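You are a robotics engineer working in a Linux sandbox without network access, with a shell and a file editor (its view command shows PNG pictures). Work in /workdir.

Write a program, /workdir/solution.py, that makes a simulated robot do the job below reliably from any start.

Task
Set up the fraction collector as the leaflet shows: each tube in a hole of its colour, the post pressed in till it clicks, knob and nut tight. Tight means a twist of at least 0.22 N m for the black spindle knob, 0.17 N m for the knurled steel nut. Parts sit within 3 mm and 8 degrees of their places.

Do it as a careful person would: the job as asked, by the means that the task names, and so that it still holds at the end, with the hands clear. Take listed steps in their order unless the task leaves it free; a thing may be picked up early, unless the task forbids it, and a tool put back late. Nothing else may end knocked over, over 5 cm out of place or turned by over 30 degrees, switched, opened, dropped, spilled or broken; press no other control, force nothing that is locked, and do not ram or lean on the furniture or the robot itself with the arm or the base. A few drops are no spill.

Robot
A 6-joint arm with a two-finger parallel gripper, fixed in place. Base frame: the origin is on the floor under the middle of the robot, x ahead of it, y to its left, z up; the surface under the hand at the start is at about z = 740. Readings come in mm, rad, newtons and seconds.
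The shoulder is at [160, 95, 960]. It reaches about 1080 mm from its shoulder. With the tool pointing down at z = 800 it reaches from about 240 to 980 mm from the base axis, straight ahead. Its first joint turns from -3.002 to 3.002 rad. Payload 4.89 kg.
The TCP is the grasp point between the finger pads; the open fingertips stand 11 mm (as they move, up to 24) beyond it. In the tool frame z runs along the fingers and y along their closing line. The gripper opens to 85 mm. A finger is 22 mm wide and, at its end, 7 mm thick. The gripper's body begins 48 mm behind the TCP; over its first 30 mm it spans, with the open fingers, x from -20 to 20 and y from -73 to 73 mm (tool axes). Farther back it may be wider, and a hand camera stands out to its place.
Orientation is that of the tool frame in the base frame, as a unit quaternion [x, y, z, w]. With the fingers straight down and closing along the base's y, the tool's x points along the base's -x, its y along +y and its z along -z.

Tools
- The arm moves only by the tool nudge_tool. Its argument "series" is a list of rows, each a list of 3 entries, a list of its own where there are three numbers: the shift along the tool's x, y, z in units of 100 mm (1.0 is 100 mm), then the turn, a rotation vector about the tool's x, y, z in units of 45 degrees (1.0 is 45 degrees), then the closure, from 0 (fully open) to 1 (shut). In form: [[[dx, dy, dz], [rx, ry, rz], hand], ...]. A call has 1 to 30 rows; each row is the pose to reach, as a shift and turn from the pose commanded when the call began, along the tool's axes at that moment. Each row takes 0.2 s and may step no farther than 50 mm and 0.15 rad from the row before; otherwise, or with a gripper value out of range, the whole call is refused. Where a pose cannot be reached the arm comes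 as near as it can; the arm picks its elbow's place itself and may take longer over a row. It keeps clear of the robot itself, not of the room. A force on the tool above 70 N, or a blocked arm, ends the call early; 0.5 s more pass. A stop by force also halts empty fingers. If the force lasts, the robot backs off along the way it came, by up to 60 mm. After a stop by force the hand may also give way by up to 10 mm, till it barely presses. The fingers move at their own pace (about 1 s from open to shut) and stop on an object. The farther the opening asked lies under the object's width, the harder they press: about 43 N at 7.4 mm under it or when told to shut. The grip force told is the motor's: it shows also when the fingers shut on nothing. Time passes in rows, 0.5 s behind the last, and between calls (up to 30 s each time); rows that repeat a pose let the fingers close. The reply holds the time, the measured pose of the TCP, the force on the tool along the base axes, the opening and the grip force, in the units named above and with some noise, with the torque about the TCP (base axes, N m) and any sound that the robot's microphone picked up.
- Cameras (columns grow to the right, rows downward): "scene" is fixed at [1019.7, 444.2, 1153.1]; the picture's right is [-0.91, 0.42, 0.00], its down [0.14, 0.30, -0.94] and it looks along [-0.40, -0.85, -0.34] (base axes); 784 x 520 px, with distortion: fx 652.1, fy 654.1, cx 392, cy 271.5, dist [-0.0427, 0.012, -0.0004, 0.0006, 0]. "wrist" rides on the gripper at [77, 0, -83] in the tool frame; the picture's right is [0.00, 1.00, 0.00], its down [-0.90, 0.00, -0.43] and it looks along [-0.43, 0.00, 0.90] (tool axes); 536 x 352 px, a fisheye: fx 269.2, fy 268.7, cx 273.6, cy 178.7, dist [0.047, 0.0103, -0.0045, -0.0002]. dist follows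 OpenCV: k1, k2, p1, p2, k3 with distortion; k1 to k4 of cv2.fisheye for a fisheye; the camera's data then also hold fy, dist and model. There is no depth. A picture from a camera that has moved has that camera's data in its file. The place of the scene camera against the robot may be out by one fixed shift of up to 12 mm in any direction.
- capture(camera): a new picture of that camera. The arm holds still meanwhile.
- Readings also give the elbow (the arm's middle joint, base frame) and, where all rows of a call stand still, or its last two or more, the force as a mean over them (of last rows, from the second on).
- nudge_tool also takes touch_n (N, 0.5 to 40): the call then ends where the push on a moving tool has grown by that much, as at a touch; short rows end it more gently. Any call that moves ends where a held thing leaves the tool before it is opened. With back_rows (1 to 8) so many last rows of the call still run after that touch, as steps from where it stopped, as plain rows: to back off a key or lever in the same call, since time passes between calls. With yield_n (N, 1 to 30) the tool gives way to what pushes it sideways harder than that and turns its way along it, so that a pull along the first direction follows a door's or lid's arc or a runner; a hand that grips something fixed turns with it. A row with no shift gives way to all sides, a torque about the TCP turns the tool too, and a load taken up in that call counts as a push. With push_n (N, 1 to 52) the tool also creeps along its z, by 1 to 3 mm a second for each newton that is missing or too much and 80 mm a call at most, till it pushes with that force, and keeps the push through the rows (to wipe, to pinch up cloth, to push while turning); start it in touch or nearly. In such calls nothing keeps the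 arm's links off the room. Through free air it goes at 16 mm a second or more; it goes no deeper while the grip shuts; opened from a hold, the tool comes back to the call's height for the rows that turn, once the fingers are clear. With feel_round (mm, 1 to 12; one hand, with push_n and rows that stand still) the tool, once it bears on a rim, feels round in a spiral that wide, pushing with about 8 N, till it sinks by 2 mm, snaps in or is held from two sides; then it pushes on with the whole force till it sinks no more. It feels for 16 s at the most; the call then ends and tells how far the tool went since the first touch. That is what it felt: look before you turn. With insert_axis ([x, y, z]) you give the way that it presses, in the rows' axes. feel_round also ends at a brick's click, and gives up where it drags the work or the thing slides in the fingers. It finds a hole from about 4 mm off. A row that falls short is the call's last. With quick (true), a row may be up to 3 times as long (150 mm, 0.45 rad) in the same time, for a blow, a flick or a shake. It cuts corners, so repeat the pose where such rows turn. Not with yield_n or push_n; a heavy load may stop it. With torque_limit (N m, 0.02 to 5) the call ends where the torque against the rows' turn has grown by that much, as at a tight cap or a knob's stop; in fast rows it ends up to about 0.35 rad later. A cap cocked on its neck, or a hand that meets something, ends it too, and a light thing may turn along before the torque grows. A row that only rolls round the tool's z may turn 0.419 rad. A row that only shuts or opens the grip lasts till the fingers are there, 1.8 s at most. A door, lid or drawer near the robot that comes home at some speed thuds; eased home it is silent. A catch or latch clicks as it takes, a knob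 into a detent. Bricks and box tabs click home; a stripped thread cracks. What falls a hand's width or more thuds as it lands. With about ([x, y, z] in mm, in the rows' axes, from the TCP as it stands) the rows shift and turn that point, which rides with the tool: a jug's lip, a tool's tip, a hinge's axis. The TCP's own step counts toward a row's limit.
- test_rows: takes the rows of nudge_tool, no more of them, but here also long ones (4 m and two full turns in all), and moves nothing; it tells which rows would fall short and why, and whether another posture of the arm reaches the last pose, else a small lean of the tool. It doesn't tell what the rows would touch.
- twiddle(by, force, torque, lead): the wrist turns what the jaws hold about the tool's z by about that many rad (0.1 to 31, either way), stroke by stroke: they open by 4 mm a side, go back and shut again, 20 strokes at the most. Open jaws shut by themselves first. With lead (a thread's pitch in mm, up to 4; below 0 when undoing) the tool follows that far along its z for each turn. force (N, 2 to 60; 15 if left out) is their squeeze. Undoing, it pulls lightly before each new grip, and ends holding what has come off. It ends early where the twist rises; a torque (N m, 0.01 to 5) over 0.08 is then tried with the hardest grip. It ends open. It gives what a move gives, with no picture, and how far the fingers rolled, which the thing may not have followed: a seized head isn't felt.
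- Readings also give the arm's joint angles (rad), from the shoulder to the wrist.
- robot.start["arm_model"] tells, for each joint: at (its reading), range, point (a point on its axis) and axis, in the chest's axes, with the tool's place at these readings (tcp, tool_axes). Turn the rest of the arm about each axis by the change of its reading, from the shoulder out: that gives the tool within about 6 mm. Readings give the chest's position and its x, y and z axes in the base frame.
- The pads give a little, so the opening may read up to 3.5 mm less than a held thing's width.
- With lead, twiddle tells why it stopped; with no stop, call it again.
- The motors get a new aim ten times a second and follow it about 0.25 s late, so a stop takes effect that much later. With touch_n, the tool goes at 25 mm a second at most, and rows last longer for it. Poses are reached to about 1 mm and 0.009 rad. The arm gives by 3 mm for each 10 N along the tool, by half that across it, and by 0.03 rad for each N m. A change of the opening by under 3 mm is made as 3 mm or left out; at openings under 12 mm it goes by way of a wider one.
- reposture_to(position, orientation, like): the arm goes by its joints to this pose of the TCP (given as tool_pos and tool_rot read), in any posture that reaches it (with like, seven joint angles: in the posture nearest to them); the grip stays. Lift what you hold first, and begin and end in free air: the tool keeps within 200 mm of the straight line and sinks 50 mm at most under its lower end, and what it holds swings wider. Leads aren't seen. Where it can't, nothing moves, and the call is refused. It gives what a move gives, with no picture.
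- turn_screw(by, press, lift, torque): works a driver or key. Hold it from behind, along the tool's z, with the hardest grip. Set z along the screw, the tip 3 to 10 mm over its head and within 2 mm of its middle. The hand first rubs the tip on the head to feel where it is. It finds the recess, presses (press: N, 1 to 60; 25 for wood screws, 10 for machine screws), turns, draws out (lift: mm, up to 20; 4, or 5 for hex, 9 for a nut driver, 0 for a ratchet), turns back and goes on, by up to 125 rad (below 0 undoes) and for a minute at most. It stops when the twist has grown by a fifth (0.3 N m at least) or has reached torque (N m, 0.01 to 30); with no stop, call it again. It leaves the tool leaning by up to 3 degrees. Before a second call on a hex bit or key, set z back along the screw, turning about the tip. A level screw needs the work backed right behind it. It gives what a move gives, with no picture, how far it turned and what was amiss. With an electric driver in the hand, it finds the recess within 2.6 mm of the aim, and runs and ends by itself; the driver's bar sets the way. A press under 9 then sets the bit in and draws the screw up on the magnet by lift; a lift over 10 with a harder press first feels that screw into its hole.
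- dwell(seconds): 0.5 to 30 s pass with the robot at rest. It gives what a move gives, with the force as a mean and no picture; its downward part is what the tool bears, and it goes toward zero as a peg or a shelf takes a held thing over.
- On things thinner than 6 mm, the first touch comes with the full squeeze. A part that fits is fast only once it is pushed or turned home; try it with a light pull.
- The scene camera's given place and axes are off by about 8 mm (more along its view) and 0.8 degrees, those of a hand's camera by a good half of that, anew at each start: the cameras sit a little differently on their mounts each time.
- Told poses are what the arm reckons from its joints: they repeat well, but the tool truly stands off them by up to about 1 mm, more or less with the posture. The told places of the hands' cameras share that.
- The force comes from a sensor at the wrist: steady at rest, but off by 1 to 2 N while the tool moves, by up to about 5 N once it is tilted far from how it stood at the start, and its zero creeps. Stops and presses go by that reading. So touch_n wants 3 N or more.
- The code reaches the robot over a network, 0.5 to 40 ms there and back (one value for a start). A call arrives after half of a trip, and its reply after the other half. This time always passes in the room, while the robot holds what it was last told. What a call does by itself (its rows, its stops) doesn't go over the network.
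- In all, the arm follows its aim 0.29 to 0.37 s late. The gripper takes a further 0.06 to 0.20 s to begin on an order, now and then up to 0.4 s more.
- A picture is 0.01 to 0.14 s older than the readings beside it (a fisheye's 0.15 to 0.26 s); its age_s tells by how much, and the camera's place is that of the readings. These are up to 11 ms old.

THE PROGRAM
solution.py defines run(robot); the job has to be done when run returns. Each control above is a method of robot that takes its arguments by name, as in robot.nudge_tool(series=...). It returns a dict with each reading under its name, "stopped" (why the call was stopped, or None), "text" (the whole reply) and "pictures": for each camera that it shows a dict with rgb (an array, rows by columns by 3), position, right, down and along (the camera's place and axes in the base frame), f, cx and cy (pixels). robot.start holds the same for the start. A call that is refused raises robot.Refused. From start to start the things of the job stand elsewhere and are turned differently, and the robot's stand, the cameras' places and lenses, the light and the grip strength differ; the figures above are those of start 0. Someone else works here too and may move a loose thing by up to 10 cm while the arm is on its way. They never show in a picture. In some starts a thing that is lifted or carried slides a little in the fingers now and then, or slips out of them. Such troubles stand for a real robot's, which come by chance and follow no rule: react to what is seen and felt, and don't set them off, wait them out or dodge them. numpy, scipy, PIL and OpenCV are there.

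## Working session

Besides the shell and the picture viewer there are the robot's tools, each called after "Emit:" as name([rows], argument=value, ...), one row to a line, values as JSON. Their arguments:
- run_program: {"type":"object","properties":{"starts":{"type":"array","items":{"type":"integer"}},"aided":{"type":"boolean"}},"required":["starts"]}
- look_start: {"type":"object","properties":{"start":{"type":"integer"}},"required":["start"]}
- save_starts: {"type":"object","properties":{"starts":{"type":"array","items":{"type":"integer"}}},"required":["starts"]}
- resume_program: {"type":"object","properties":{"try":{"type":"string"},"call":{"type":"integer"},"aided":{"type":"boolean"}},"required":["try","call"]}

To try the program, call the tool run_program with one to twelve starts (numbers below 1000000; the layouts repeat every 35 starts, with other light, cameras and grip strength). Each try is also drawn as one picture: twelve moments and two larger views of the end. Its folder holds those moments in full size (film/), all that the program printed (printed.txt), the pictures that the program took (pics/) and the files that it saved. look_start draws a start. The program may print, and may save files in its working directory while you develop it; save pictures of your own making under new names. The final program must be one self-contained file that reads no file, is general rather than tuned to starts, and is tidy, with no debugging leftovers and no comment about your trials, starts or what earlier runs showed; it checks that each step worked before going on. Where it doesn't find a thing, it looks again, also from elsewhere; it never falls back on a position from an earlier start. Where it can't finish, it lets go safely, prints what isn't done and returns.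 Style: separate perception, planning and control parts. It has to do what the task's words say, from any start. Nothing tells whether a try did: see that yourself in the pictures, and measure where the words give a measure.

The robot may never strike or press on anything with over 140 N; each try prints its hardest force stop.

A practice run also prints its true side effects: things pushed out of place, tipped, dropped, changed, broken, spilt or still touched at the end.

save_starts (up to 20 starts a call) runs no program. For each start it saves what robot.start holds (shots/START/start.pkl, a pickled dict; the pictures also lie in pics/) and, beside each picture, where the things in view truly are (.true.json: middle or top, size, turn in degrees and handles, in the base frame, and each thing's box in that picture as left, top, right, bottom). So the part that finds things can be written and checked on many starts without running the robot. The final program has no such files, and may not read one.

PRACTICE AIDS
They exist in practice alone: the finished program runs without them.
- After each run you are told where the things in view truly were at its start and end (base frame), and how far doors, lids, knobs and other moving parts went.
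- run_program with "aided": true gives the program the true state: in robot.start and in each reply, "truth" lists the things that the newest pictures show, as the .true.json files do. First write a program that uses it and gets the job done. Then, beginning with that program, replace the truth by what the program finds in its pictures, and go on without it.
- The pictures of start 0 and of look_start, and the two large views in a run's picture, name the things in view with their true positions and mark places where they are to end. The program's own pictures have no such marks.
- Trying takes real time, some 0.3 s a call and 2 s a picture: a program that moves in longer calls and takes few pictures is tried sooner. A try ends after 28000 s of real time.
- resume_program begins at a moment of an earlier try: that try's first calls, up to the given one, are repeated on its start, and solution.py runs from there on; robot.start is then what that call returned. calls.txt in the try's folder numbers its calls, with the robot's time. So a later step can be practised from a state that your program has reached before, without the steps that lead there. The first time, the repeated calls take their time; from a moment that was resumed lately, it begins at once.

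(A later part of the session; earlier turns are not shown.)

View /workdir/pics/m0.png

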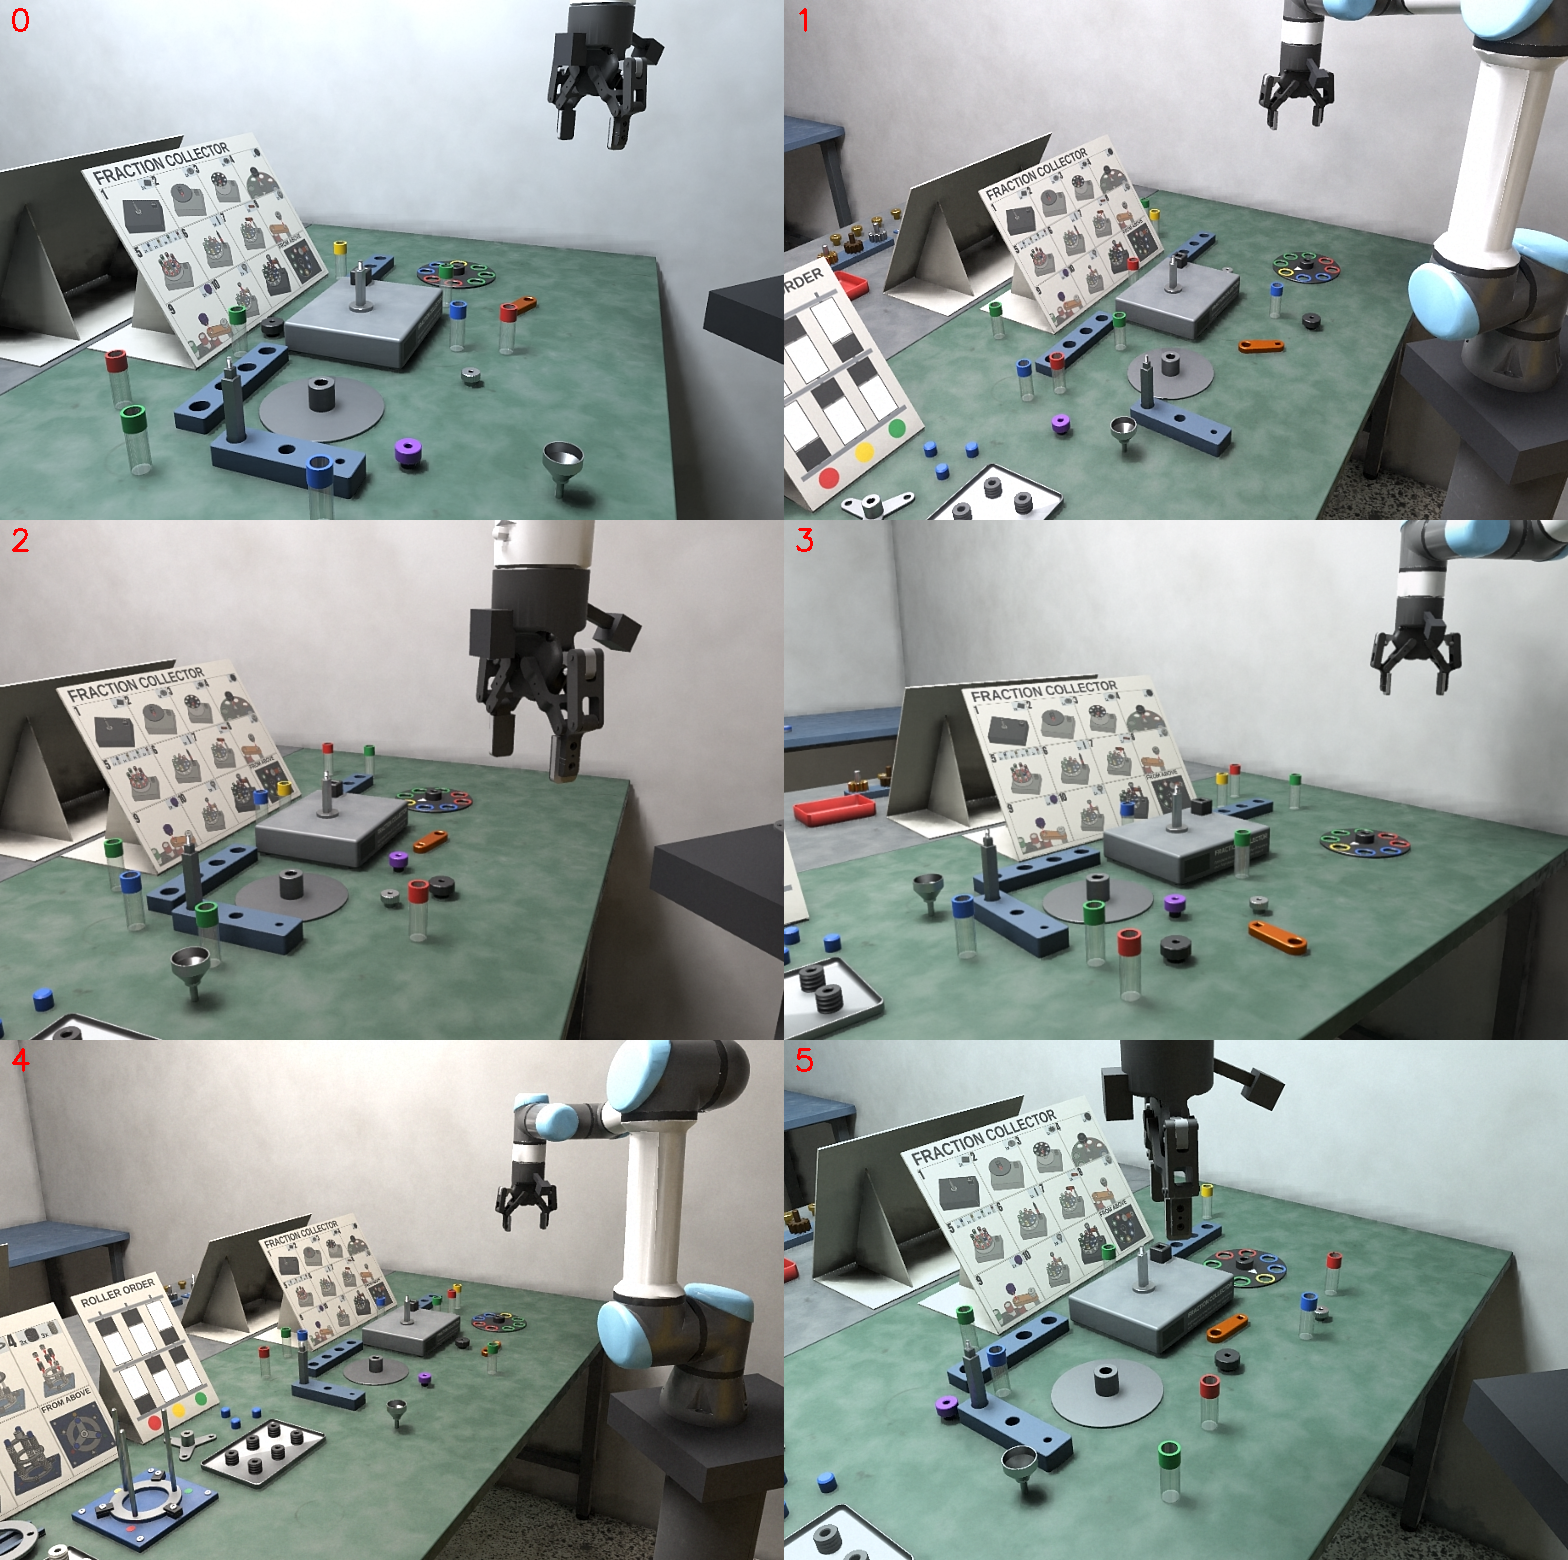

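View /workdir/pics/m6.png

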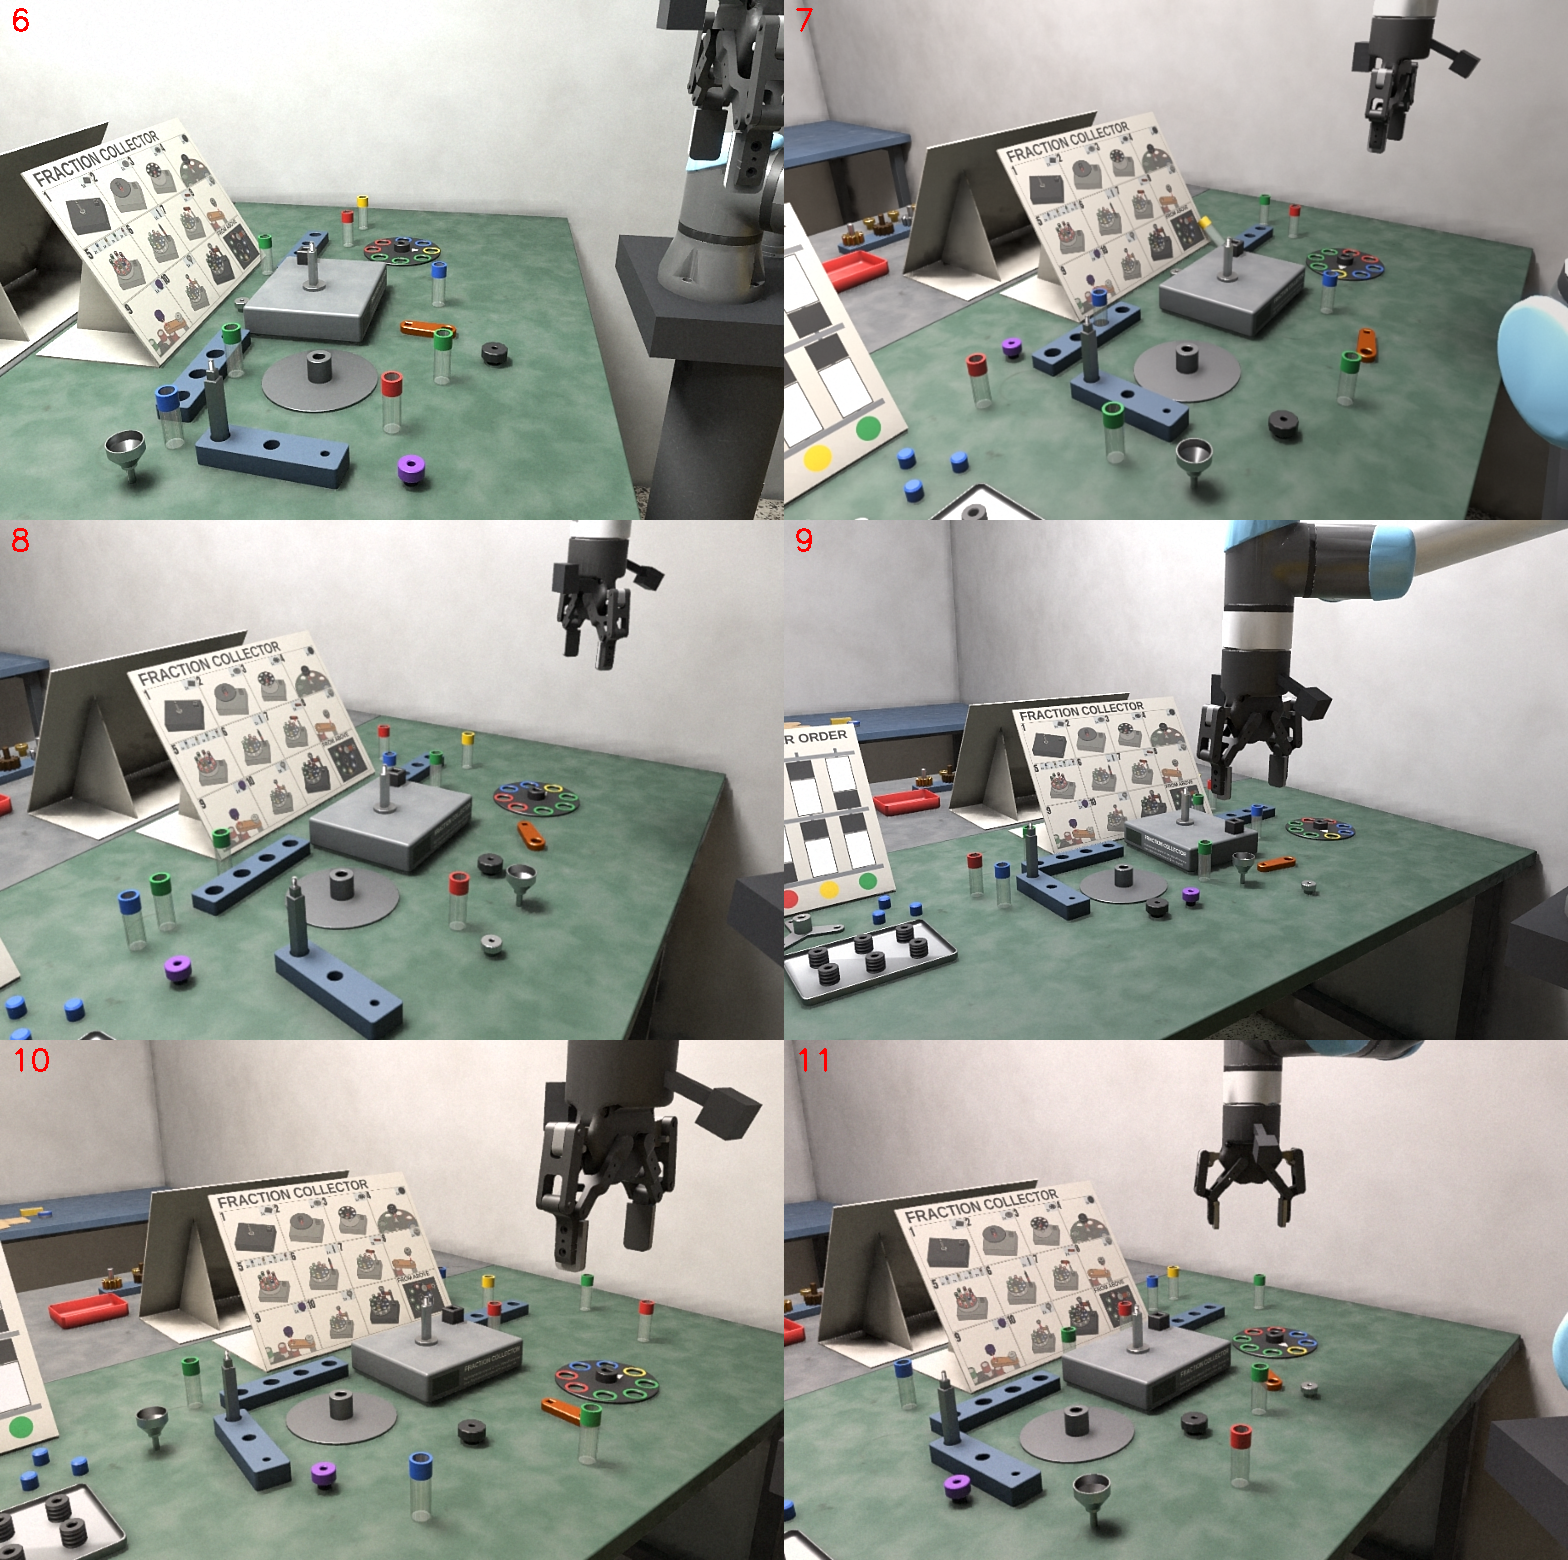

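```bash
cd /workdir; cat > lay.py <<'E'
import json,pickle,numpy as np
def truth(s):
    T={}
    for c in ['scene','wrist']:
        for t in json.load(open(f'shots/{s}/pics/000_{c}.true.json'))['things']:
            T[(t['name'],tuple(t['centre']))]=t
    return [T[k] for k in sorted(T)]
if __name__=='__main__':
  import cv2
  ims=[]
  for s in range(35):
    d=pickle.load(open(f'shots/{s}/start.pkl','rb'))
    T=truth(s)
    dr=[t for t in T if 'drive' in t['name']][0]
    po=[t for t in T if 'post' in t['name']][0]
    odd=[(t['name'],t['centre'],t['tilt'],t['foot_top_z']) for t in T if t['tilt'] or (t['foot_top_z'][0]!=740 and 'post' not in t['name'])]
    print(s,dr['centre'],dr['yaw'],dr['size'],'post',po['yaw'],po['foot_top_z'],'maxr',int(max(np.hypot(*t['centre'][:2]) for t in T)),'minr',int(min(np.hypot(*t['centre'][:2]) for t in T)),''.join(t['name'][0] for t in T if 'collection' in t['name']),odd)
E
python3 lay.py
```

```text
0 [655.0, -414.0, 802.0] -135.0 [210.0, 177.0, 124.0] post -135.0 [744.0, 860.0] maxr 1070 minr 555 bbgggrry []
1 [486.0, 443.0, 802.0] -45.0 [210.0, 177.0, 124.0] post -48.0 [744.0, 860.0] maxr 997 minr 405 bbgggrry []
2 [514.0, -556.0, 802.0] -135.0 [210.0, 177.0, 124.0] post -135.0 [744.0, 860.0] maxr 1025 minr 540 bbgggrry []
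3 [415.0, 655.0, 802.0] -45.0 [210.0, 177.0, 124.0] post -45.0 [744.0, 860.0] maxr 1010 minr 560 bbgggrry []
4 [698.0, 372.0, 802.0] -45.0 [210.0, 177.0, 124.0] post -43.0 [744.0, 860.0] maxr 966 minr 509 bbgggrry []
5 [514.0, -556.0, 802.0] -135.0 [210.0, 177.0, 124.0] post -135.0 [744.0, 860.0] maxr 991 minr 528 bbgggrry []
6 [657.0, 70.0, 802.0] -90.0 [210.0, 177.0, 124.0] post -95.0 [744.0, 860.0] maxr 893 minr 423 bbgggrry []
7 [657.0, -230.0, 802.0] -90.0 [210.0, 177.0, 124.0] post -91.0 [744.0, 860.0] maxr 986 minr 401 bbgggrry [('blue collection tube', [774.0, -13.0, 779.0], 0, [744.0, 814.0]), ('yellow collection tube', [814.0, -427.0, 770.0], 49, [735.0, 805.0])]
8 [514.0, -556.0, 802.0] -135.0 [210.0, 177.0, 124.0] post -148.0 [744.0, 860.0] maxr 1004 minr 512 bbgggrry [('blue collection tube', [479.0, -723.0, 779.0], 0, [744.0, 814.0])]
9 [780.0, 164.0, 802.0] 178.0 [210.0, 177.0, 124.0] post -89.0 [744.0, 860.0] maxr 1019 minr 514 bbgggrr []
10 [657.0, 170.0, 802.0] -90.0 [210.0, 177.0, 124.0] post -100.0 [744.0, 860.0] maxr 946 minr 407 bbgggrry []
11 [486.0, 514.0, 802.0] -45.0 [210.0, 177.0, 124.0] post -44.0 [744.0, 860.0] maxr 992 minr 462 bbgggrry []
12 [757.0, -230.0, 802.0] -90.0 [210.0, 177.0, 124.0] post -91.0 [744.0, 860.0] maxr 1050 minr 514 bbgggrry []
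13 [627.0, 301.0, 802.0] -45.0 [210.0, 177.0, 124.0] post -40.0 [744.0, 860.0] maxr 863 minr 490 bbgggrry []
14 [707.0, 170.0, 802.0] -90.0 [210.0, 177.0, 124.0] post -90.0 [744.0, 860.0] maxr 1051 minr 500 bbgggrry []
15 [627.0, 372.0, 802.0] -45.0 [210.0, 177.0, 124.0] post -45.0 [744.0, 860.0] maxr 1004 minr 505 bbgggrry []
16 [772.0, 21.0, 802.0] -90.0 [210.0, 177.0, 124.0] post -92.0 [744.0, 860.0] maxr 1037 minr 611 bbgggrry [('blue collection tube', [895.0, -135.0, 779.0], 0, [744.0, 814.0]), ('green collection tube', [900.0, 162.0, 779.0], 0, [744.0, 814.0])]
17 [585.0, -414.0, 802.0] -135.0 [210.0, 177.0, 124.0] post -131.0 [744.0, 860.0] maxr 889 minr 479 bbgggrry []
18 [707.0, 170.0, 802.0] -90.0 [210.0, 177.0, 124.0] post -106.0 [744.0, 860.0] maxr 1024 minr 483 bbgggrry [('purple drop counter', [517.0, 571.0, 752.0], 180, [740.0, 765.0])]
19 [485.0, 584.0, 802.0] -45.0 [210.0, 177.0, 124.0] post -50.0 [744.0, 860.0] maxr 1015 minr 472 bbgggrry []
20 [698.0, 231.0, 802.0] -45.0 [210.0, 177.0, 124.0] post -43.0 [744.0, 860.0] maxr 1013 minr 449 bbgggrry []
21 [707.0, 70.0, 802.0] -90.0 [210.0, 177.0, 124.0] post -90.0 [744.0, 860.0] maxr 965 minr 438 bbgggrry []
22 [657.0, 20.0, 802.0] -90.0 [210.0, 177.0, 124.0] post -100.0 [744.0, 860.0] maxr 948 minr 425 bbgggrry []
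23 [657.0, -130.0, 802.0] -90.0 [210.0, 177.0, 124.0] post -90.0 [744.0, 860.0] maxr 954 minr 458 bbgggrry []
24 [707.0, 20.0, 802.0] -90.0 [210.0, 177.0, 124.0] post -88.0 [744.0, 860.0] maxr 924 minr 446 bbgggrry []
25 [549.0, -521.0, 802.0] -135.0 [210.0, 177.0, 124.0] post -135.0 [744.0, 860.0] maxr 994 minr 463 bbgggrry []
26 [415.0, 514.0, 802.0] -45.0 [210.0, 177.0, 124.0] post -29.0 [744.0, 860.0] maxr 892 minr 445 bbgggrry [('blue collection tube', [773.0, 343.0, 751.0], 90, [737.0, 764.0]), ('purple drop counter', [69.0, 834.0, 752.0], 180, [740.0, 765.0])]
27 [486.0, 514.0, 802.0] -45.0 [210.0, 177.0, 124.0] post -47.0 [744.0, 860.0] maxr 978 minr 492 bbgggrry []
28 [450.0, 620.0, 802.0] -45.0 [210.0, 177.0, 124.0] post -24.0 [744.0, 860.0] maxr 998 minr 512 bbgggrry []
29 [657.0, -330.0, 802.0] -90.0 [210.0, 177.0, 124.0] post -100.0 [744.0, 860.0] maxr 1066 minr 368 bbgggrry []
30 [486.0, 514.0, 802.0] -45.0 [210.0, 177.0, 124.0] post -45.0 [744.0, 860.0] maxr 914 minr 478 bbgggrry []
31 [704.0, -235.0, 802.0] -178.0 [210.0, 177.0, 124.0] post -108.0 [744.0, 860.0] maxr 998 minr 492 bbgggrry [('red collection tube', [750.0, -476.0, 779.0], 0, [744.0, 814.0])]
32 [514.0, -556.0, 802.0] -135.0 [210.0, 177.0, 124.0] post -139.0 [744.0, 860.0] maxr 1029 minr 496 bbgggrry []
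33 [707.0, 120.0, 802.0] -90.0 [210.0, 177.0, 124.0] post -91.0 [744.0, 860.0] maxr 1029 minr 515 bbgggrry []
34 [707.0, -180.0, 802.0] -90.0 [210.0, 177.0, 124.0] post -90.0 [744.0, 860.0] maxr 957 minr 462 bbgggrry []
```

```bash
cd /workdir; cat > cam.py <<'E'
import numpy as np,cv2,json,pickle
def rays(p,uv):
    uv=np.asarray(uv,float).reshape(-1,1,2)
    K=np.array([[p['f'],0,p['cx']],[0,p['fy'],p['cy']],[0,0,1.]])
    D=np.asarray(p['dist'],float)
    n=(cv2.fisheye.undistortPoints(uv,K,D) if p['model']=='fisheye' else cv2.undistortPoints(uv,K,D)).reshape(-1,2)
    R=np.array([p['right'],p['down'],p['along']],float)
    return np.c_[n,np.ones(len(n))]@R
def onz(p,uv,z):
    d=rays(p,uv);o=np.array(p['position'],float)
    return o+d*((z-o[2])/d[:,2])[:,None]
def proj(p,X):
    R=np.array([p['right'],p['down'],p['along']],float)
    c=(np.asarray(X,float).reshape(-1,3)-p['position'])@R.T
    K=np.array([[p['f'],0,p['cx']],[0,p['fy'],p['cy']],[0,0,1.]])
    D=np.asarray(p['dist'],float)
    if p['model']=='fisheye': return cv2.fisheye.projectPoints(c.reshape(-1,1,3),np.zeros(3),np.zeros(3),K,D)[0].reshape(-1,2)
    return cv2.projectPoints(c,np.zeros(3),np.zeros(3),K,D)[0].reshape(-1,2)
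def start(s): return pickle.load(open(f'/workdir/shots/{s}/start.pkl','rb'))
E
python3 -c "
from cam import *
p=start(0)['pictures']['scene']
print(onz(p,[(195,368),(328,275),(175,428),(283,362),(213,470),(355,497),(471,386)],740))
a=onz(p,[(195,368),(328,275)],740)
print(np.linalg.norm(a[0]-a[1]))
for z in (900,920,940,960,980,1000): 
  b=onz(p,[(81,169),(252,131)],z);print(z,b,np.linalg.norm(b[0]-b[1]))
"
python3 -c "
from cam import *
import cv2
ims=[cv2.resize(start(s)['pictures']['scene']['rgb'][:,:,::-1],None,fx=1,fy=1) for s in (9,16,18,26,31,28)]
cv2.imwrite('pics/a.png',np.vstack([np.hstack(ims[i:i+2]) for i in (0,2,4)]))
"
```

```text
[[ 929.35472632 -370.69243507  740.        ]
 [ 642.92940528 -640.08019736  740.        ]
 [ 974.14731649 -233.19775981  740.        ]
 [ 817.03816677 -337.93397242  740.        ]
 [ 949.46222665 -137.43857472  740.        ]
 [ 833.0979108   -37.70055233  740.        ]
 [ 619.42387796 -173.45240516  740.        ]]
393.20380339605606
900 [[ 1038.83978628 -1059.81153852   900.        ]
 [  568.42719853 -1491.29531657   900.        ]] 638.3308338441475
920 [[ 1037.32735749  -940.96432093   920.        ]
 [  604.08684306 -1338.35218607   920.        ]] 587.8898355158861
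940 [[ 1035.81492871  -822.11710335   940.        ]
 [  639.74648758 -1185.40905556   940.        ]] 537.4488371876247
960 [[ 1034.30249992  -703.26988577   960.        ]
 [  675.40613211 -1032.46592505   960.        ]] 487.0078388593632
980 [[1032.79007114 -584.42266818  980.        ]
 [ 711.06577663 -879.52279454  980.        ]] 436.5668405311022
1000 [[1031.27764235 -465.5754506  1000.        ]
 [ 746.72542116 -726.57966404 1000.        ]] 386.1258422028405
```

View /workdir/pics/a.png

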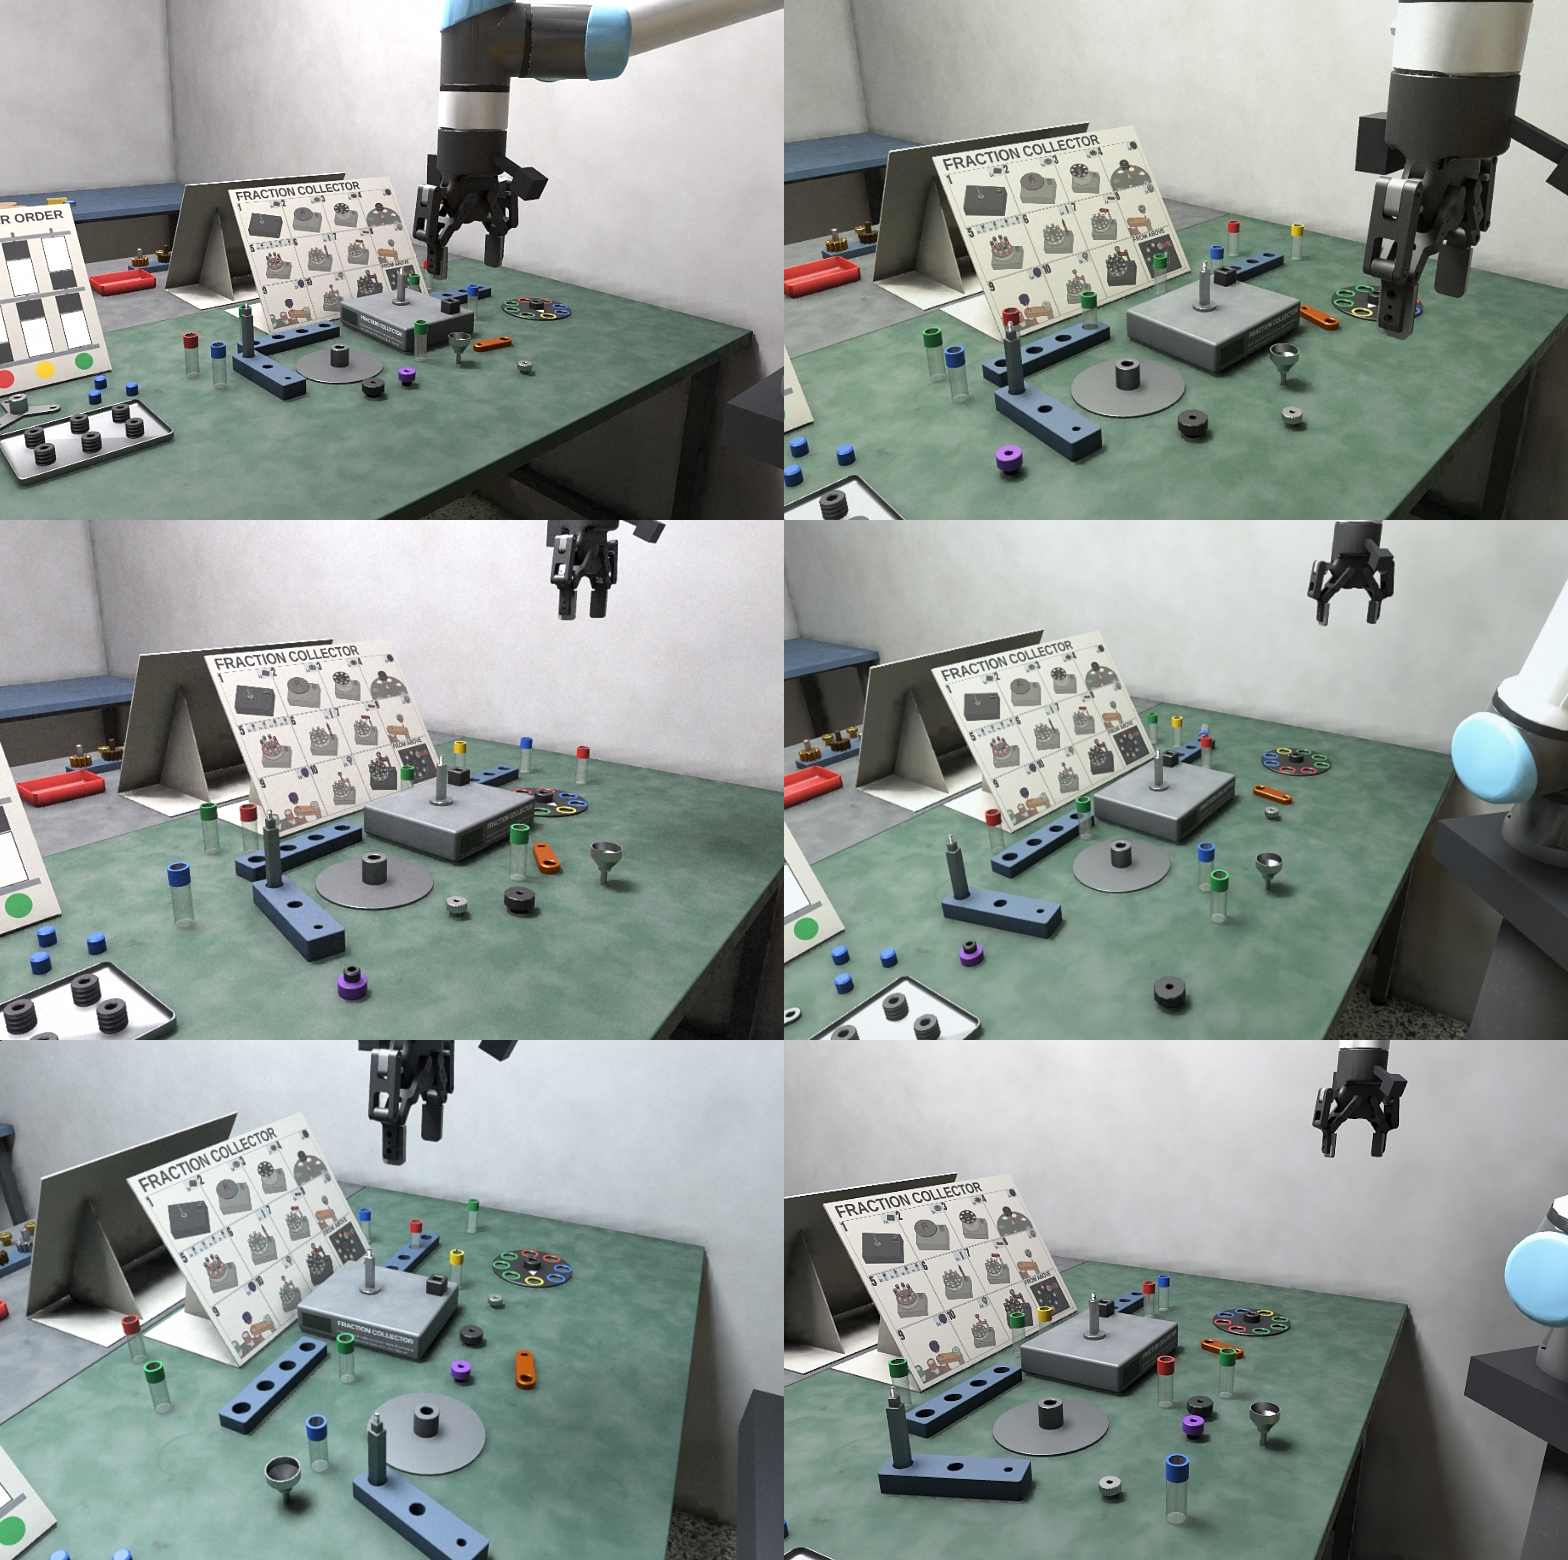

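```bash
cd /workdir; cat > lib0.py <<'E'
import numpy as np, cv2, pickle
from scipy.spatial.transform import Rotation as Ro
CAM_T=np.array([77.,0,-83]); 
CAM_R=np.array([[0,1,0],[-0.9036,0,-0.4284],[-0.4284,0,0.9036]])
def down(yaw):
    # yaw: heading of the camera's forward direction (tool -x)
    c,s=np.cos(yaw),np.sin(yaw)
    return np.array([[-c,-s,0],[-s,c,0],[0,0,-1.]]).T
def look(campos,along,right):
    a=np.array(along,float);a/=np.linalg.norm(a);r=np.array(right,float);r-=a*(a@r);r/=np.linalg.norm(r)
    d=np.cross(a,r)
    R=np.array([r,d,a]).T@CAM_R
    return np.array(campos)-R@CAM_T,R
class A:
    def __init__(s,robot):
        s.r=robot;s.last=robot.start;s.hand=0;s.sync();s.n=0
    def meas(s): return np.array(s.last['tool_pos'],float),Ro.from_quat(s.last['tool_rot']).as_matrix()
    def sync(s): s.P,s.R=s.meas()
    def rows(s,P,R,hand=None,step=45,ang=0.14):
        hand=s.hand if hand is None else hand
        d=s.R.T@(np.array(P)-s.P);w=Ro.from_matrix(s.R.T@R).as_rotvec()
        n=int(max(1,np.ceil(np.linalg.norm(d)/step),np.ceil(np.linalg.norm(w)/ang)))
        return [[(d*i/n/100).tolist(),(w*i/n/(np.pi/4)).tolist(),hand] for i in range(1,n+1)]
    def go(s,P,R=None,hand=None,step=45,ang=0.14,hold=0,**k):
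        R=s.R if R is None else R
        while True:
            rows=s.rows(P,R,hand,step,ang)
            done=len(rows)+hold<=30
            rows=rows+[rows[-1]]*hold if done else rows[:25]
            s.last=s.r.nudge_tool(series=rows,**k)
            s.hand=rows[-1][2]
            if s.last['stopped']:
                print('STOP',s.last['stopped']);s.sync();break
            s.P=s.P+s.R@np.array(rows[-1][0])*100;s.R=s.R@Ro.from_rotvec(np.array(rows[-1][1])*np.pi/4).as_matrix()
            if done:break
        p,r=s.meas()
        print('go',np.round(P,1),'err',np.round(p-P,2),np.round(Ro.from_matrix(r@R.T).as_rotvec(),4),s.last['ft_force'],s.last['grip_width'],s.last['grip_force'],'t',s.last['t'])
        return s.last
    def cap(s,name,camera='wrist'):
        r=s.r.capture(camera=camera)
        p=r['pictures'][camera]
        pickle.dump({**p,'tool_pos':r.get('tool_pos'),'tool_rot':r.get('tool_rot'),'truth':r.get('truth')},open(name+'.pkl','wb'))
        return r
E
cat lib0.py > solution.py; cat >> solution.py <<'E'
def run(robot):
    a=A(robot)
    yaw=-np.pi/4
    f=np.array([np.cos(yaw),np.sin(yaw),0]);rt=np.array([np.sin(yaw),-np.cos(yaw),0]);up=np.array([0,0,1.])
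    r=a.go([520,-270,1080],down(yaw))
    print(r['text']);print(r.keys(),r['pictures'].keys())
    b=np.array([786,-505,740.]);t=np.array([889,-596,1000.])
    u=(t-b)/np.linalg.norm(t-b);n=np.cross(rt,u)
    print(n)
    for v in (0.8,0.5,0.2):
        for x in ((-140,-50,50,140) if v!=0.5 else (140,50,-50,-140)):
            c=b+(t-b)*v+rt*x
            nn=n if v>0.3 else n+up*0.7
            nn=nn/np.linalg.norm(nn)
            P,R=look(c+nn*(160 if v>0.3 else 175),-nn,rt)
            print(P)
            a.go(P,R,hold=2)
            r=a.cap(f'leaf_{v}_{x}')
    print(r['text']);print(r.keys())
E
python3 -c "
from lib0 import *
yaw=-np.pi/4
f=np.array([np.cos(yaw),np.sin(yaw),0]);rt=np.array([np.sin(yaw),-np.cos(yaw),0]);up=np.array([0,0,1.])
b=np.array([786,-505,740.]);t=np.array([889,-596,1000.])
u=(t-b)/np.linalg.norm(t-b);n=np.cross(rt,u);print(n)
for v in (.8,.5,.2):
    c=b+(t-b)*v
    nn=n if v>0.3 else n+up*0.7
    nn=nn/np.linalg.norm(nn)
    P,R=look(c+nn*(160 if v>0.3 else 175),-nn,rt);print(P,R[:,2],R[:,0],(P-b)@n, P+R@CAM_T)
print(down(0))
"
```

```text
[-0.62513728  0.62513728  0.46644859]
[ 824.6448619  -534.0448619   942.18330106] [ 0.70646689 -0.70646689 -0.04276189] [ 0.03023722 -0.03023722  0.99909506] 51.99274537791249 [ 768.33637609 -477.73637609 1022.66285784]
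[ 793.7448619  -506.7448619   864.18330106] [ 0.70646689 -0.70646689 -0.04276189] [ 0.03023722 -0.03023722  0.99909506] 51.99274537791245 [ 737.43637609 -450.43637609  944.66285784]
[ 758.80560985 -475.40560985  824.85852625] [ 0.6273605  -0.6273605  -0.46136442] [ 0.32623391 -0.32623391  0.88722173] 75.08292370460876 [ 731.85469936 -448.45469936  931.46784599]
[[-1. -0.  0.]
 [-0.  1.  0.]
 [ 0.  0. -1.]]
```

```bash
cd /workdir; cat lib0.py > solution.py; cat >> solution.py <<'E'
def run(robot):
    a=A(robot)
    yaw=-np.pi/4
    f=np.array([np.cos(yaw),np.sin(yaw),0]);rt=np.array([np.sin(yaw),-np.cos(yaw),0]);up=np.array([0,0,1.])
    r=a.go([520,-270,1080],down(yaw))
    print(r['text']);print(r.keys(),r['pictures'].keys())
    b=np.array([786,-505,740.]);t=np.array([889,-596,1000.])
    u=(t-b)/np.linalg.norm(t-b);n=np.cross(rt,u)
    for v,k,D in ((0.8,0.3,150),(0.5,0.8,160),(0.2,1.3,185)):
        for x in ((-145,-50,50,145) if v!=0.5 else (145,50,-50,-145)):
            c=b+(t-b)*v+rt*x
            nn=n+up*k
            nn=nn/np.linalg.norm(nn)
            P,R=look(c+nn*D,-nn,rt)
            a.go(P,R,hold=2)
            r=a.cap(f'leaf_{v}_{x}')
    print(r['text']);print(r.keys())
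E
python3 -c "
from lib0 import *
yaw=-np.pi/4
f=np.array([np.cos(yaw),np.sin(yaw),0]);rt=np.array([np.sin(yaw),-np.cos(yaw),0]);up=np.array([0,0,1.])
b=np.array([786,-505,740.]);t=np.array([889,-596,1000.])
u=(t-b)/np.linalg.norm(t-b);n=np.cross(rt,u);print(n)
for v,k,D in ((0.8,0.3,150),(0.5,0.8,160),(0.2,1.3,185)):
    c=b+(t-b)*v
    nn=n+up*k
    nn=nn/np.linalg.norm(nn)
    P,R=look(c+nn*D,-nn,rt);print(P,R[:,2],R[:,0],(P-b)@n, P+R@CAM_T)
"
```

```text
[-0.62513728  0.62513728  0.46644859]
[ 830.19482965 -539.59482965  949.8166245 ] [ 0.68120543 -0.68120543 -0.26821233] [ 0.18965476 -0.18965476  0.96336995] 48.61431478936269 [ 788.25819541 -497.65819541 1046.25773411]
[ 796.72209532 -509.72209532  893.17721266] [ 0.61412199 -0.61412199 -0.49570947] [ 0.35051953 -0.35051953  0.86849965] 61.79455530290513 [ 772.73997405 -485.73997405 1001.19557187]
[ 760.71511113 -477.31511113  845.64449789] [ 0.55685579 -0.55685579 -0.61631387] [ 0.43579971 -0.43579971  0.78751301] 82.39110995515745 [ 748.05265872 -464.65265872  957.43705044]
```

Emit:
run_program(starts=[0], aided=true)

```text
start 0: the program ran to its end; ended at 24 s after 25 calls; force stops 0; side effects: none; picture: runs/004_start0/film.png
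truly, at the start (base frame, mm): collector drive middle [655.0, -414.0, 802.0], turned -135.0 degrees; silver turntable middle [793.0, -239.0, 758.0], turned -138.0 degrees; black tube disc middle [396.0, -592.0, 750.0], turned -36.0 degrees; red collection tube middle [1013.0, -346.0, 775.0], turned -49.0 degrees; red collection tube middle [502.0, -272.0, 775.0], turned 9.0 degrees; green collection tube middle [1006.0, -200.0, 775.0], turned 166.0 degrees; green collection tube middle [492.0, -466.0, 775.0], turned 161.0 degrees; green collection tube middle [850.0, -426.0, 775.0], turned 140.0 degrees; yellow collection tube middle [604.0, -666.0, 775.0], turned 21.0 degrees; blue collection tube middle [863.0, -41.0, 775.0], turned -175.0 degrees; blue collection tube middle [561.0, -311.0, 775.0], turned 165.0 degrees; orange drip arm middle [391.0, -395.0, 746.0], turned 22.0 degrees; purple drop counter middle [750.0, -92.0, 752.0], turned -115.0 degrees; steel drip cup middle [639.0, 17.0, 765.0], turned -89.0 degrees; black spindle knob middle [789.0, -475.0, 751.0], turned -127.0 degrees; square post middle [909.0, -180.0, 802.0], turned -135.0 degrees
truly, at the end (base frame, mm): collector drive middle [655.0, -414.0, 802.0], turned -135.0 degrees; silver turntable middle [793.0, -239.0, 758.0], turned -138.0 degrees; black tube disc middle [396.0, -592.0, 750.0], turned -36.0 degrees; red collection tube middle [1013.0, -346.0, 775.0], turned -49.0 degrees; red collection tube middle [502.0, -272.0, 775.0], turned 9.0 degrees; green collection tube middle [1006.0, -200.0, 775.0], turned 166.0 degrees; green collection tube middle [492.0, -466.0, 775.0], turned 161.0 degrees; green collection tube middle [850.0, -426.0, 775.0], turned 140.0 degrees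; yellow collection tube middle [604.0, -666.0, 775.0], turned 21.0 degrees; blue collection tube middle [863.0, -41.0, 775.0], turned -175.0 degrees; blue collection tube middle [561.0, -311.0, 775.0], turned 165.0 degrees; orange drip arm middle [391.0, -395.0, 746.0], turned 22.0 degrees; purple drop counter middle [750.0, -92.0, 752.0], turned -115.0 degrees; steel drip cup middle [639.0, 17.0, 765.0], turned -89.0 degrees; black spindle knob middle [789.0, -475.0, 751.0], turned -127.0 degrees; square post middle [909.0, -180.0, 802.0], turned -135.0 degrees
go [ 520 -270 1080] err [-0.7 -0.2 -0.7] [ 0.0026  0.0011 -0.0068] [-0.3, -0.4, -1.2] 85.2 0.1 t 1.8
t: 1.8
tool_pos: [519.3, -270.2, 1079.3]
tool_rot: [0.386, 0.923, 0.001, -0.001]
ft_force: [-0.3, -0.4, -1.2]
wrist_torque: [0.05, -0.04, -0.01]
grip_width: 85.2
grip_force: 0.1
joint angles: [-0.787, 0.068, 0.0, 1.662, 1.73, 1.569, 0.005]
elbow: [85.0, -15.1, 1384.0]
joints allow a turn about the tool's z of: [2.967, -2.967]
chest position: [0.1, -0.1, 960.1]
chest axes: [[1.0, 0.0, 0.0], [0.0, 1.0, 0.0001], [0.0, -0.0001, 1.0]]
dict_keys(['stopped', 'text', 't', 'tool_pos', 'tool_rot', 'ft_force', 'wrist_torque', 'grip_width', 'grip_force', 'joint angles', 'elbow', "joints allow a turn about the tool's z of", 'chest position', 'chest axes', 'truth', 'pictures']) dict_keys([])
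go [ 932.7 -437.1  949.8] err [-19.03   5.86   6.08] [-0.0765  0.0737  0.1224] [-3.7, -2.6, -1.1] 85.2 0.0 t 7.0
go [ 865.6 -504.2  949.8] err [-10.35  -0.96  16.28] [-0.0759  0.0752  0.122 ] [-2.7, -3.2, -1.9] 85.2 0.0 t 8.7
go [ 794.8 -575.   949.8] err [-1.24 -8.35 26.88] [-0.0791  0.0748  0.1227] [-3.1, -3.2, -1.8] 85.2 0.1 t 10.3
go [ 727.7 -642.1  949.8] err [  7.94 -15.97  37.18] [-0.0799  0.0738  0.1196] [-3.1, -2.5, -1.9] 85.2 0.1 t 11.9
go [ 694.2 -612.3  893.2] err [  0.41 -23.75  38.42] [-0.0817  0.0733  0.1176] [-2.2, -1.9, -0.9] 85.2 0.0 t 13.3
go [ 761.4 -545.1  893.2] err [ -8.47 -16.82  28.12] [-0.0817  0.0733  0.1176] [-3.0, -2.0, -2.2] 85.2 0.1 t 14.9
go [ 832.1 -474.4  893.2] err [-17.48  -9.73  17.62] [-0.0817  0.0733  0.1176] [-2.8, -1.9, -1.6] 85.2 0.0 t 16.5
go [ 899.3 -407.2  893.2] err [-27.05  -4.21   6.52] [-0.0965  0.0827  0.136 ] [-2.6, -1.7, -0.8] 85.2 0.1 t 18.3
go [ 863.2 -374.8  845.6] err [ -5.35 -28.92  38.56] [-0.1677  0.0173  0.1484] [-1.6, -1.5, -1.5] 85.2 0.1 t 19.1
go [ 796.1 -442.   845.6] err [  4.93 -37.84  50.96] [-0.1625  0.0132  0.1452] [-2.7, -1.4, -1.6] 85.2 0.0 t 20.7
go [ 725.4 -512.7  845.6] err [ 15.74 -45.63  64.16] [-0.1611  0.0146  0.1475] [-2.6, -2.0, -1.6] 85.2 0.0 t 22.3
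go [ 658.2 -579.8  845.6] err [ 26.42 -54.35  77.16] [-0.1618  0.0149  0.1449] [-2.0, -1.5, -0.9] 85.2 0.0 t 23.9
taken
dict_keys(['stopped', 'text', 'taken', 'truth', 'pictures'])
```

```bash
cd /workdir; ls runs/004_start0 runs/004_start0/*/; cut -c1-400 runs/004_start0/calls.txt | head -20; python3 -c "
import pickle,cv2,numpy as np,glob
rows=[]
for v in (0.8,0.5,0.2):
    rows.append(np.hstack([pickle.load(open(f'runs/004_start0/leaf_{v}_{x}.pkl','rb'))['rgb'][:,:,::-1] for x in (-145,-50,50,145)]))
cv2.imwrite('pics/a.png',np.vstack(rows))
"
```

```text
runs/004_start0:
calls.txt
film
film.png
leaf_0.2_-145.pkl
leaf_0.2_-50.pkl
leaf_0.2_145.pkl
leaf_0.2_50.pkl
leaf_0.5_-145.pkl
leaf_0.5_-50.pkl
leaf_0.5_145.pkl
leaf_0.5_50.pkl
leaf_0.8_-145.pkl
leaf_0.8_-50.pkl
leaf_0.8_145.pkl
leaf_0.8_50.pkl
pics
printed.txt
solution.py

runs/004_start0/film/:
00_0s.png
01_0s.png
02_7s.png
03_7s.png
04_7s.png
05_13s.png
06_13s.png
07_19s.png
08_19s.png
09_19s.png
10_24s.png
11_24s.png

runs/004_start0/pics/:
000_scene.json
000_scene.png
000_wrist.json
000_wrist.png
004_wrist.json
004_wrist.png
006_wrist.json
006_wrist.png
008_wrist.json
008_wrist.png
010_wrist.json
010_wrist.png
013_wrist.json
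013_wrist.png
015_wrist.json
015_wrist.png
017_wrist.json
017_wrist.png
019_wrist.json
019_wrist.png
022_wrist.json
022_wrist.png
024_wrist.json
024_wrist.png
026_wrist.json
026_wrist.png
028_wrist.json
028_wrist.png
1 1.8 s nudge_tool
2 7.0 s nudge_tool
3 7.0 s capture
4 8.7 s nudge_tool
5 8.7 s capture
6 10.3 s nudge_tool
7 10.3 s capture
8 11.9 s nudge_tool
9 11.9 s capture
10 13.3 s nudge_tool
11 13.3 s capture
12 14.9 s nudge_tool
13 14.9 s capture
14 16.5 s nudge_tool
15 16.5 s capture
16 18.3 s nudge_tool
17 18.3 s capture
18 19.1 s nudge_tool
19 19.1 s capture
20 20.7 s nudge_tool
```

View /workdir/pics/a.png

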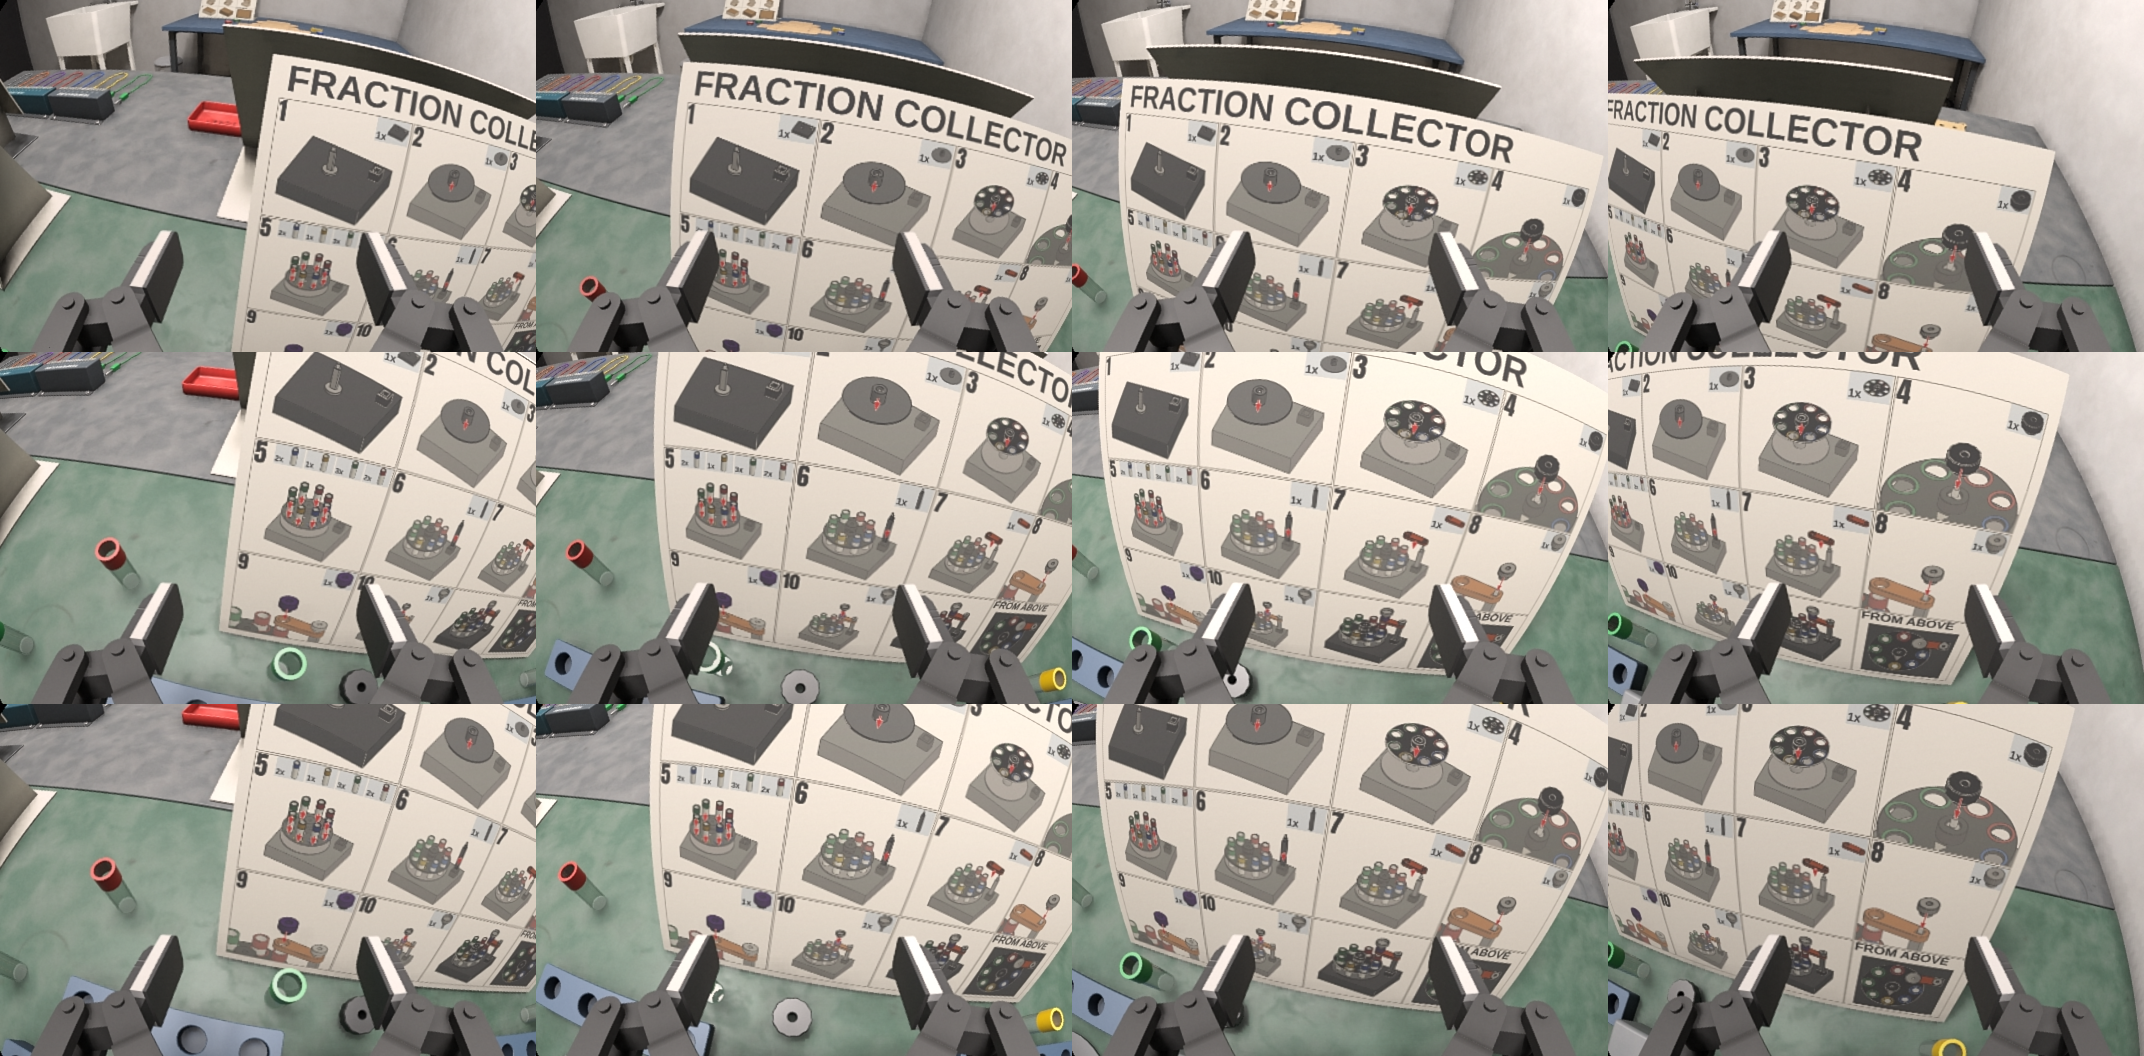

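```bash
cd /workdir; python3 -c "
import pickle,cv2,numpy as np,glob
L=lambda v,x:pickle.load(open(f'runs/004_start0/leaf_{v}_{x}.pkl','rb'))['rgb'][:,:,::-1]
def cr(v,x,cx,cy,w=75,h=60): return cv2.resize(L(v,x)[max(cy-h,0):max(cy-h,0)+2*h,cx-w:cx+w],(600,480),interpolation=cv2.INTER_CUBIC)
ims=[cr(.8,-145,335,170),cr(.8,-50,340,190),cr(.8,50,345,210),cr(.5,145,355,110),cr(.2,-145,320,120),cr(.2,-50,330,150),cr(.2,50,330,180),cr(.2,145,310,200),cr(.2,-145,290,220),cr(.2,-50,300,230),cr(.2,50,290,250),cr(.2,145,295,275)]
cv2.imwrite('pics/a.png',np.vstack([np.hstack(ims[i:i+3]) for i in (0,3,6,9)]))
"
```

```text
(no output)
```

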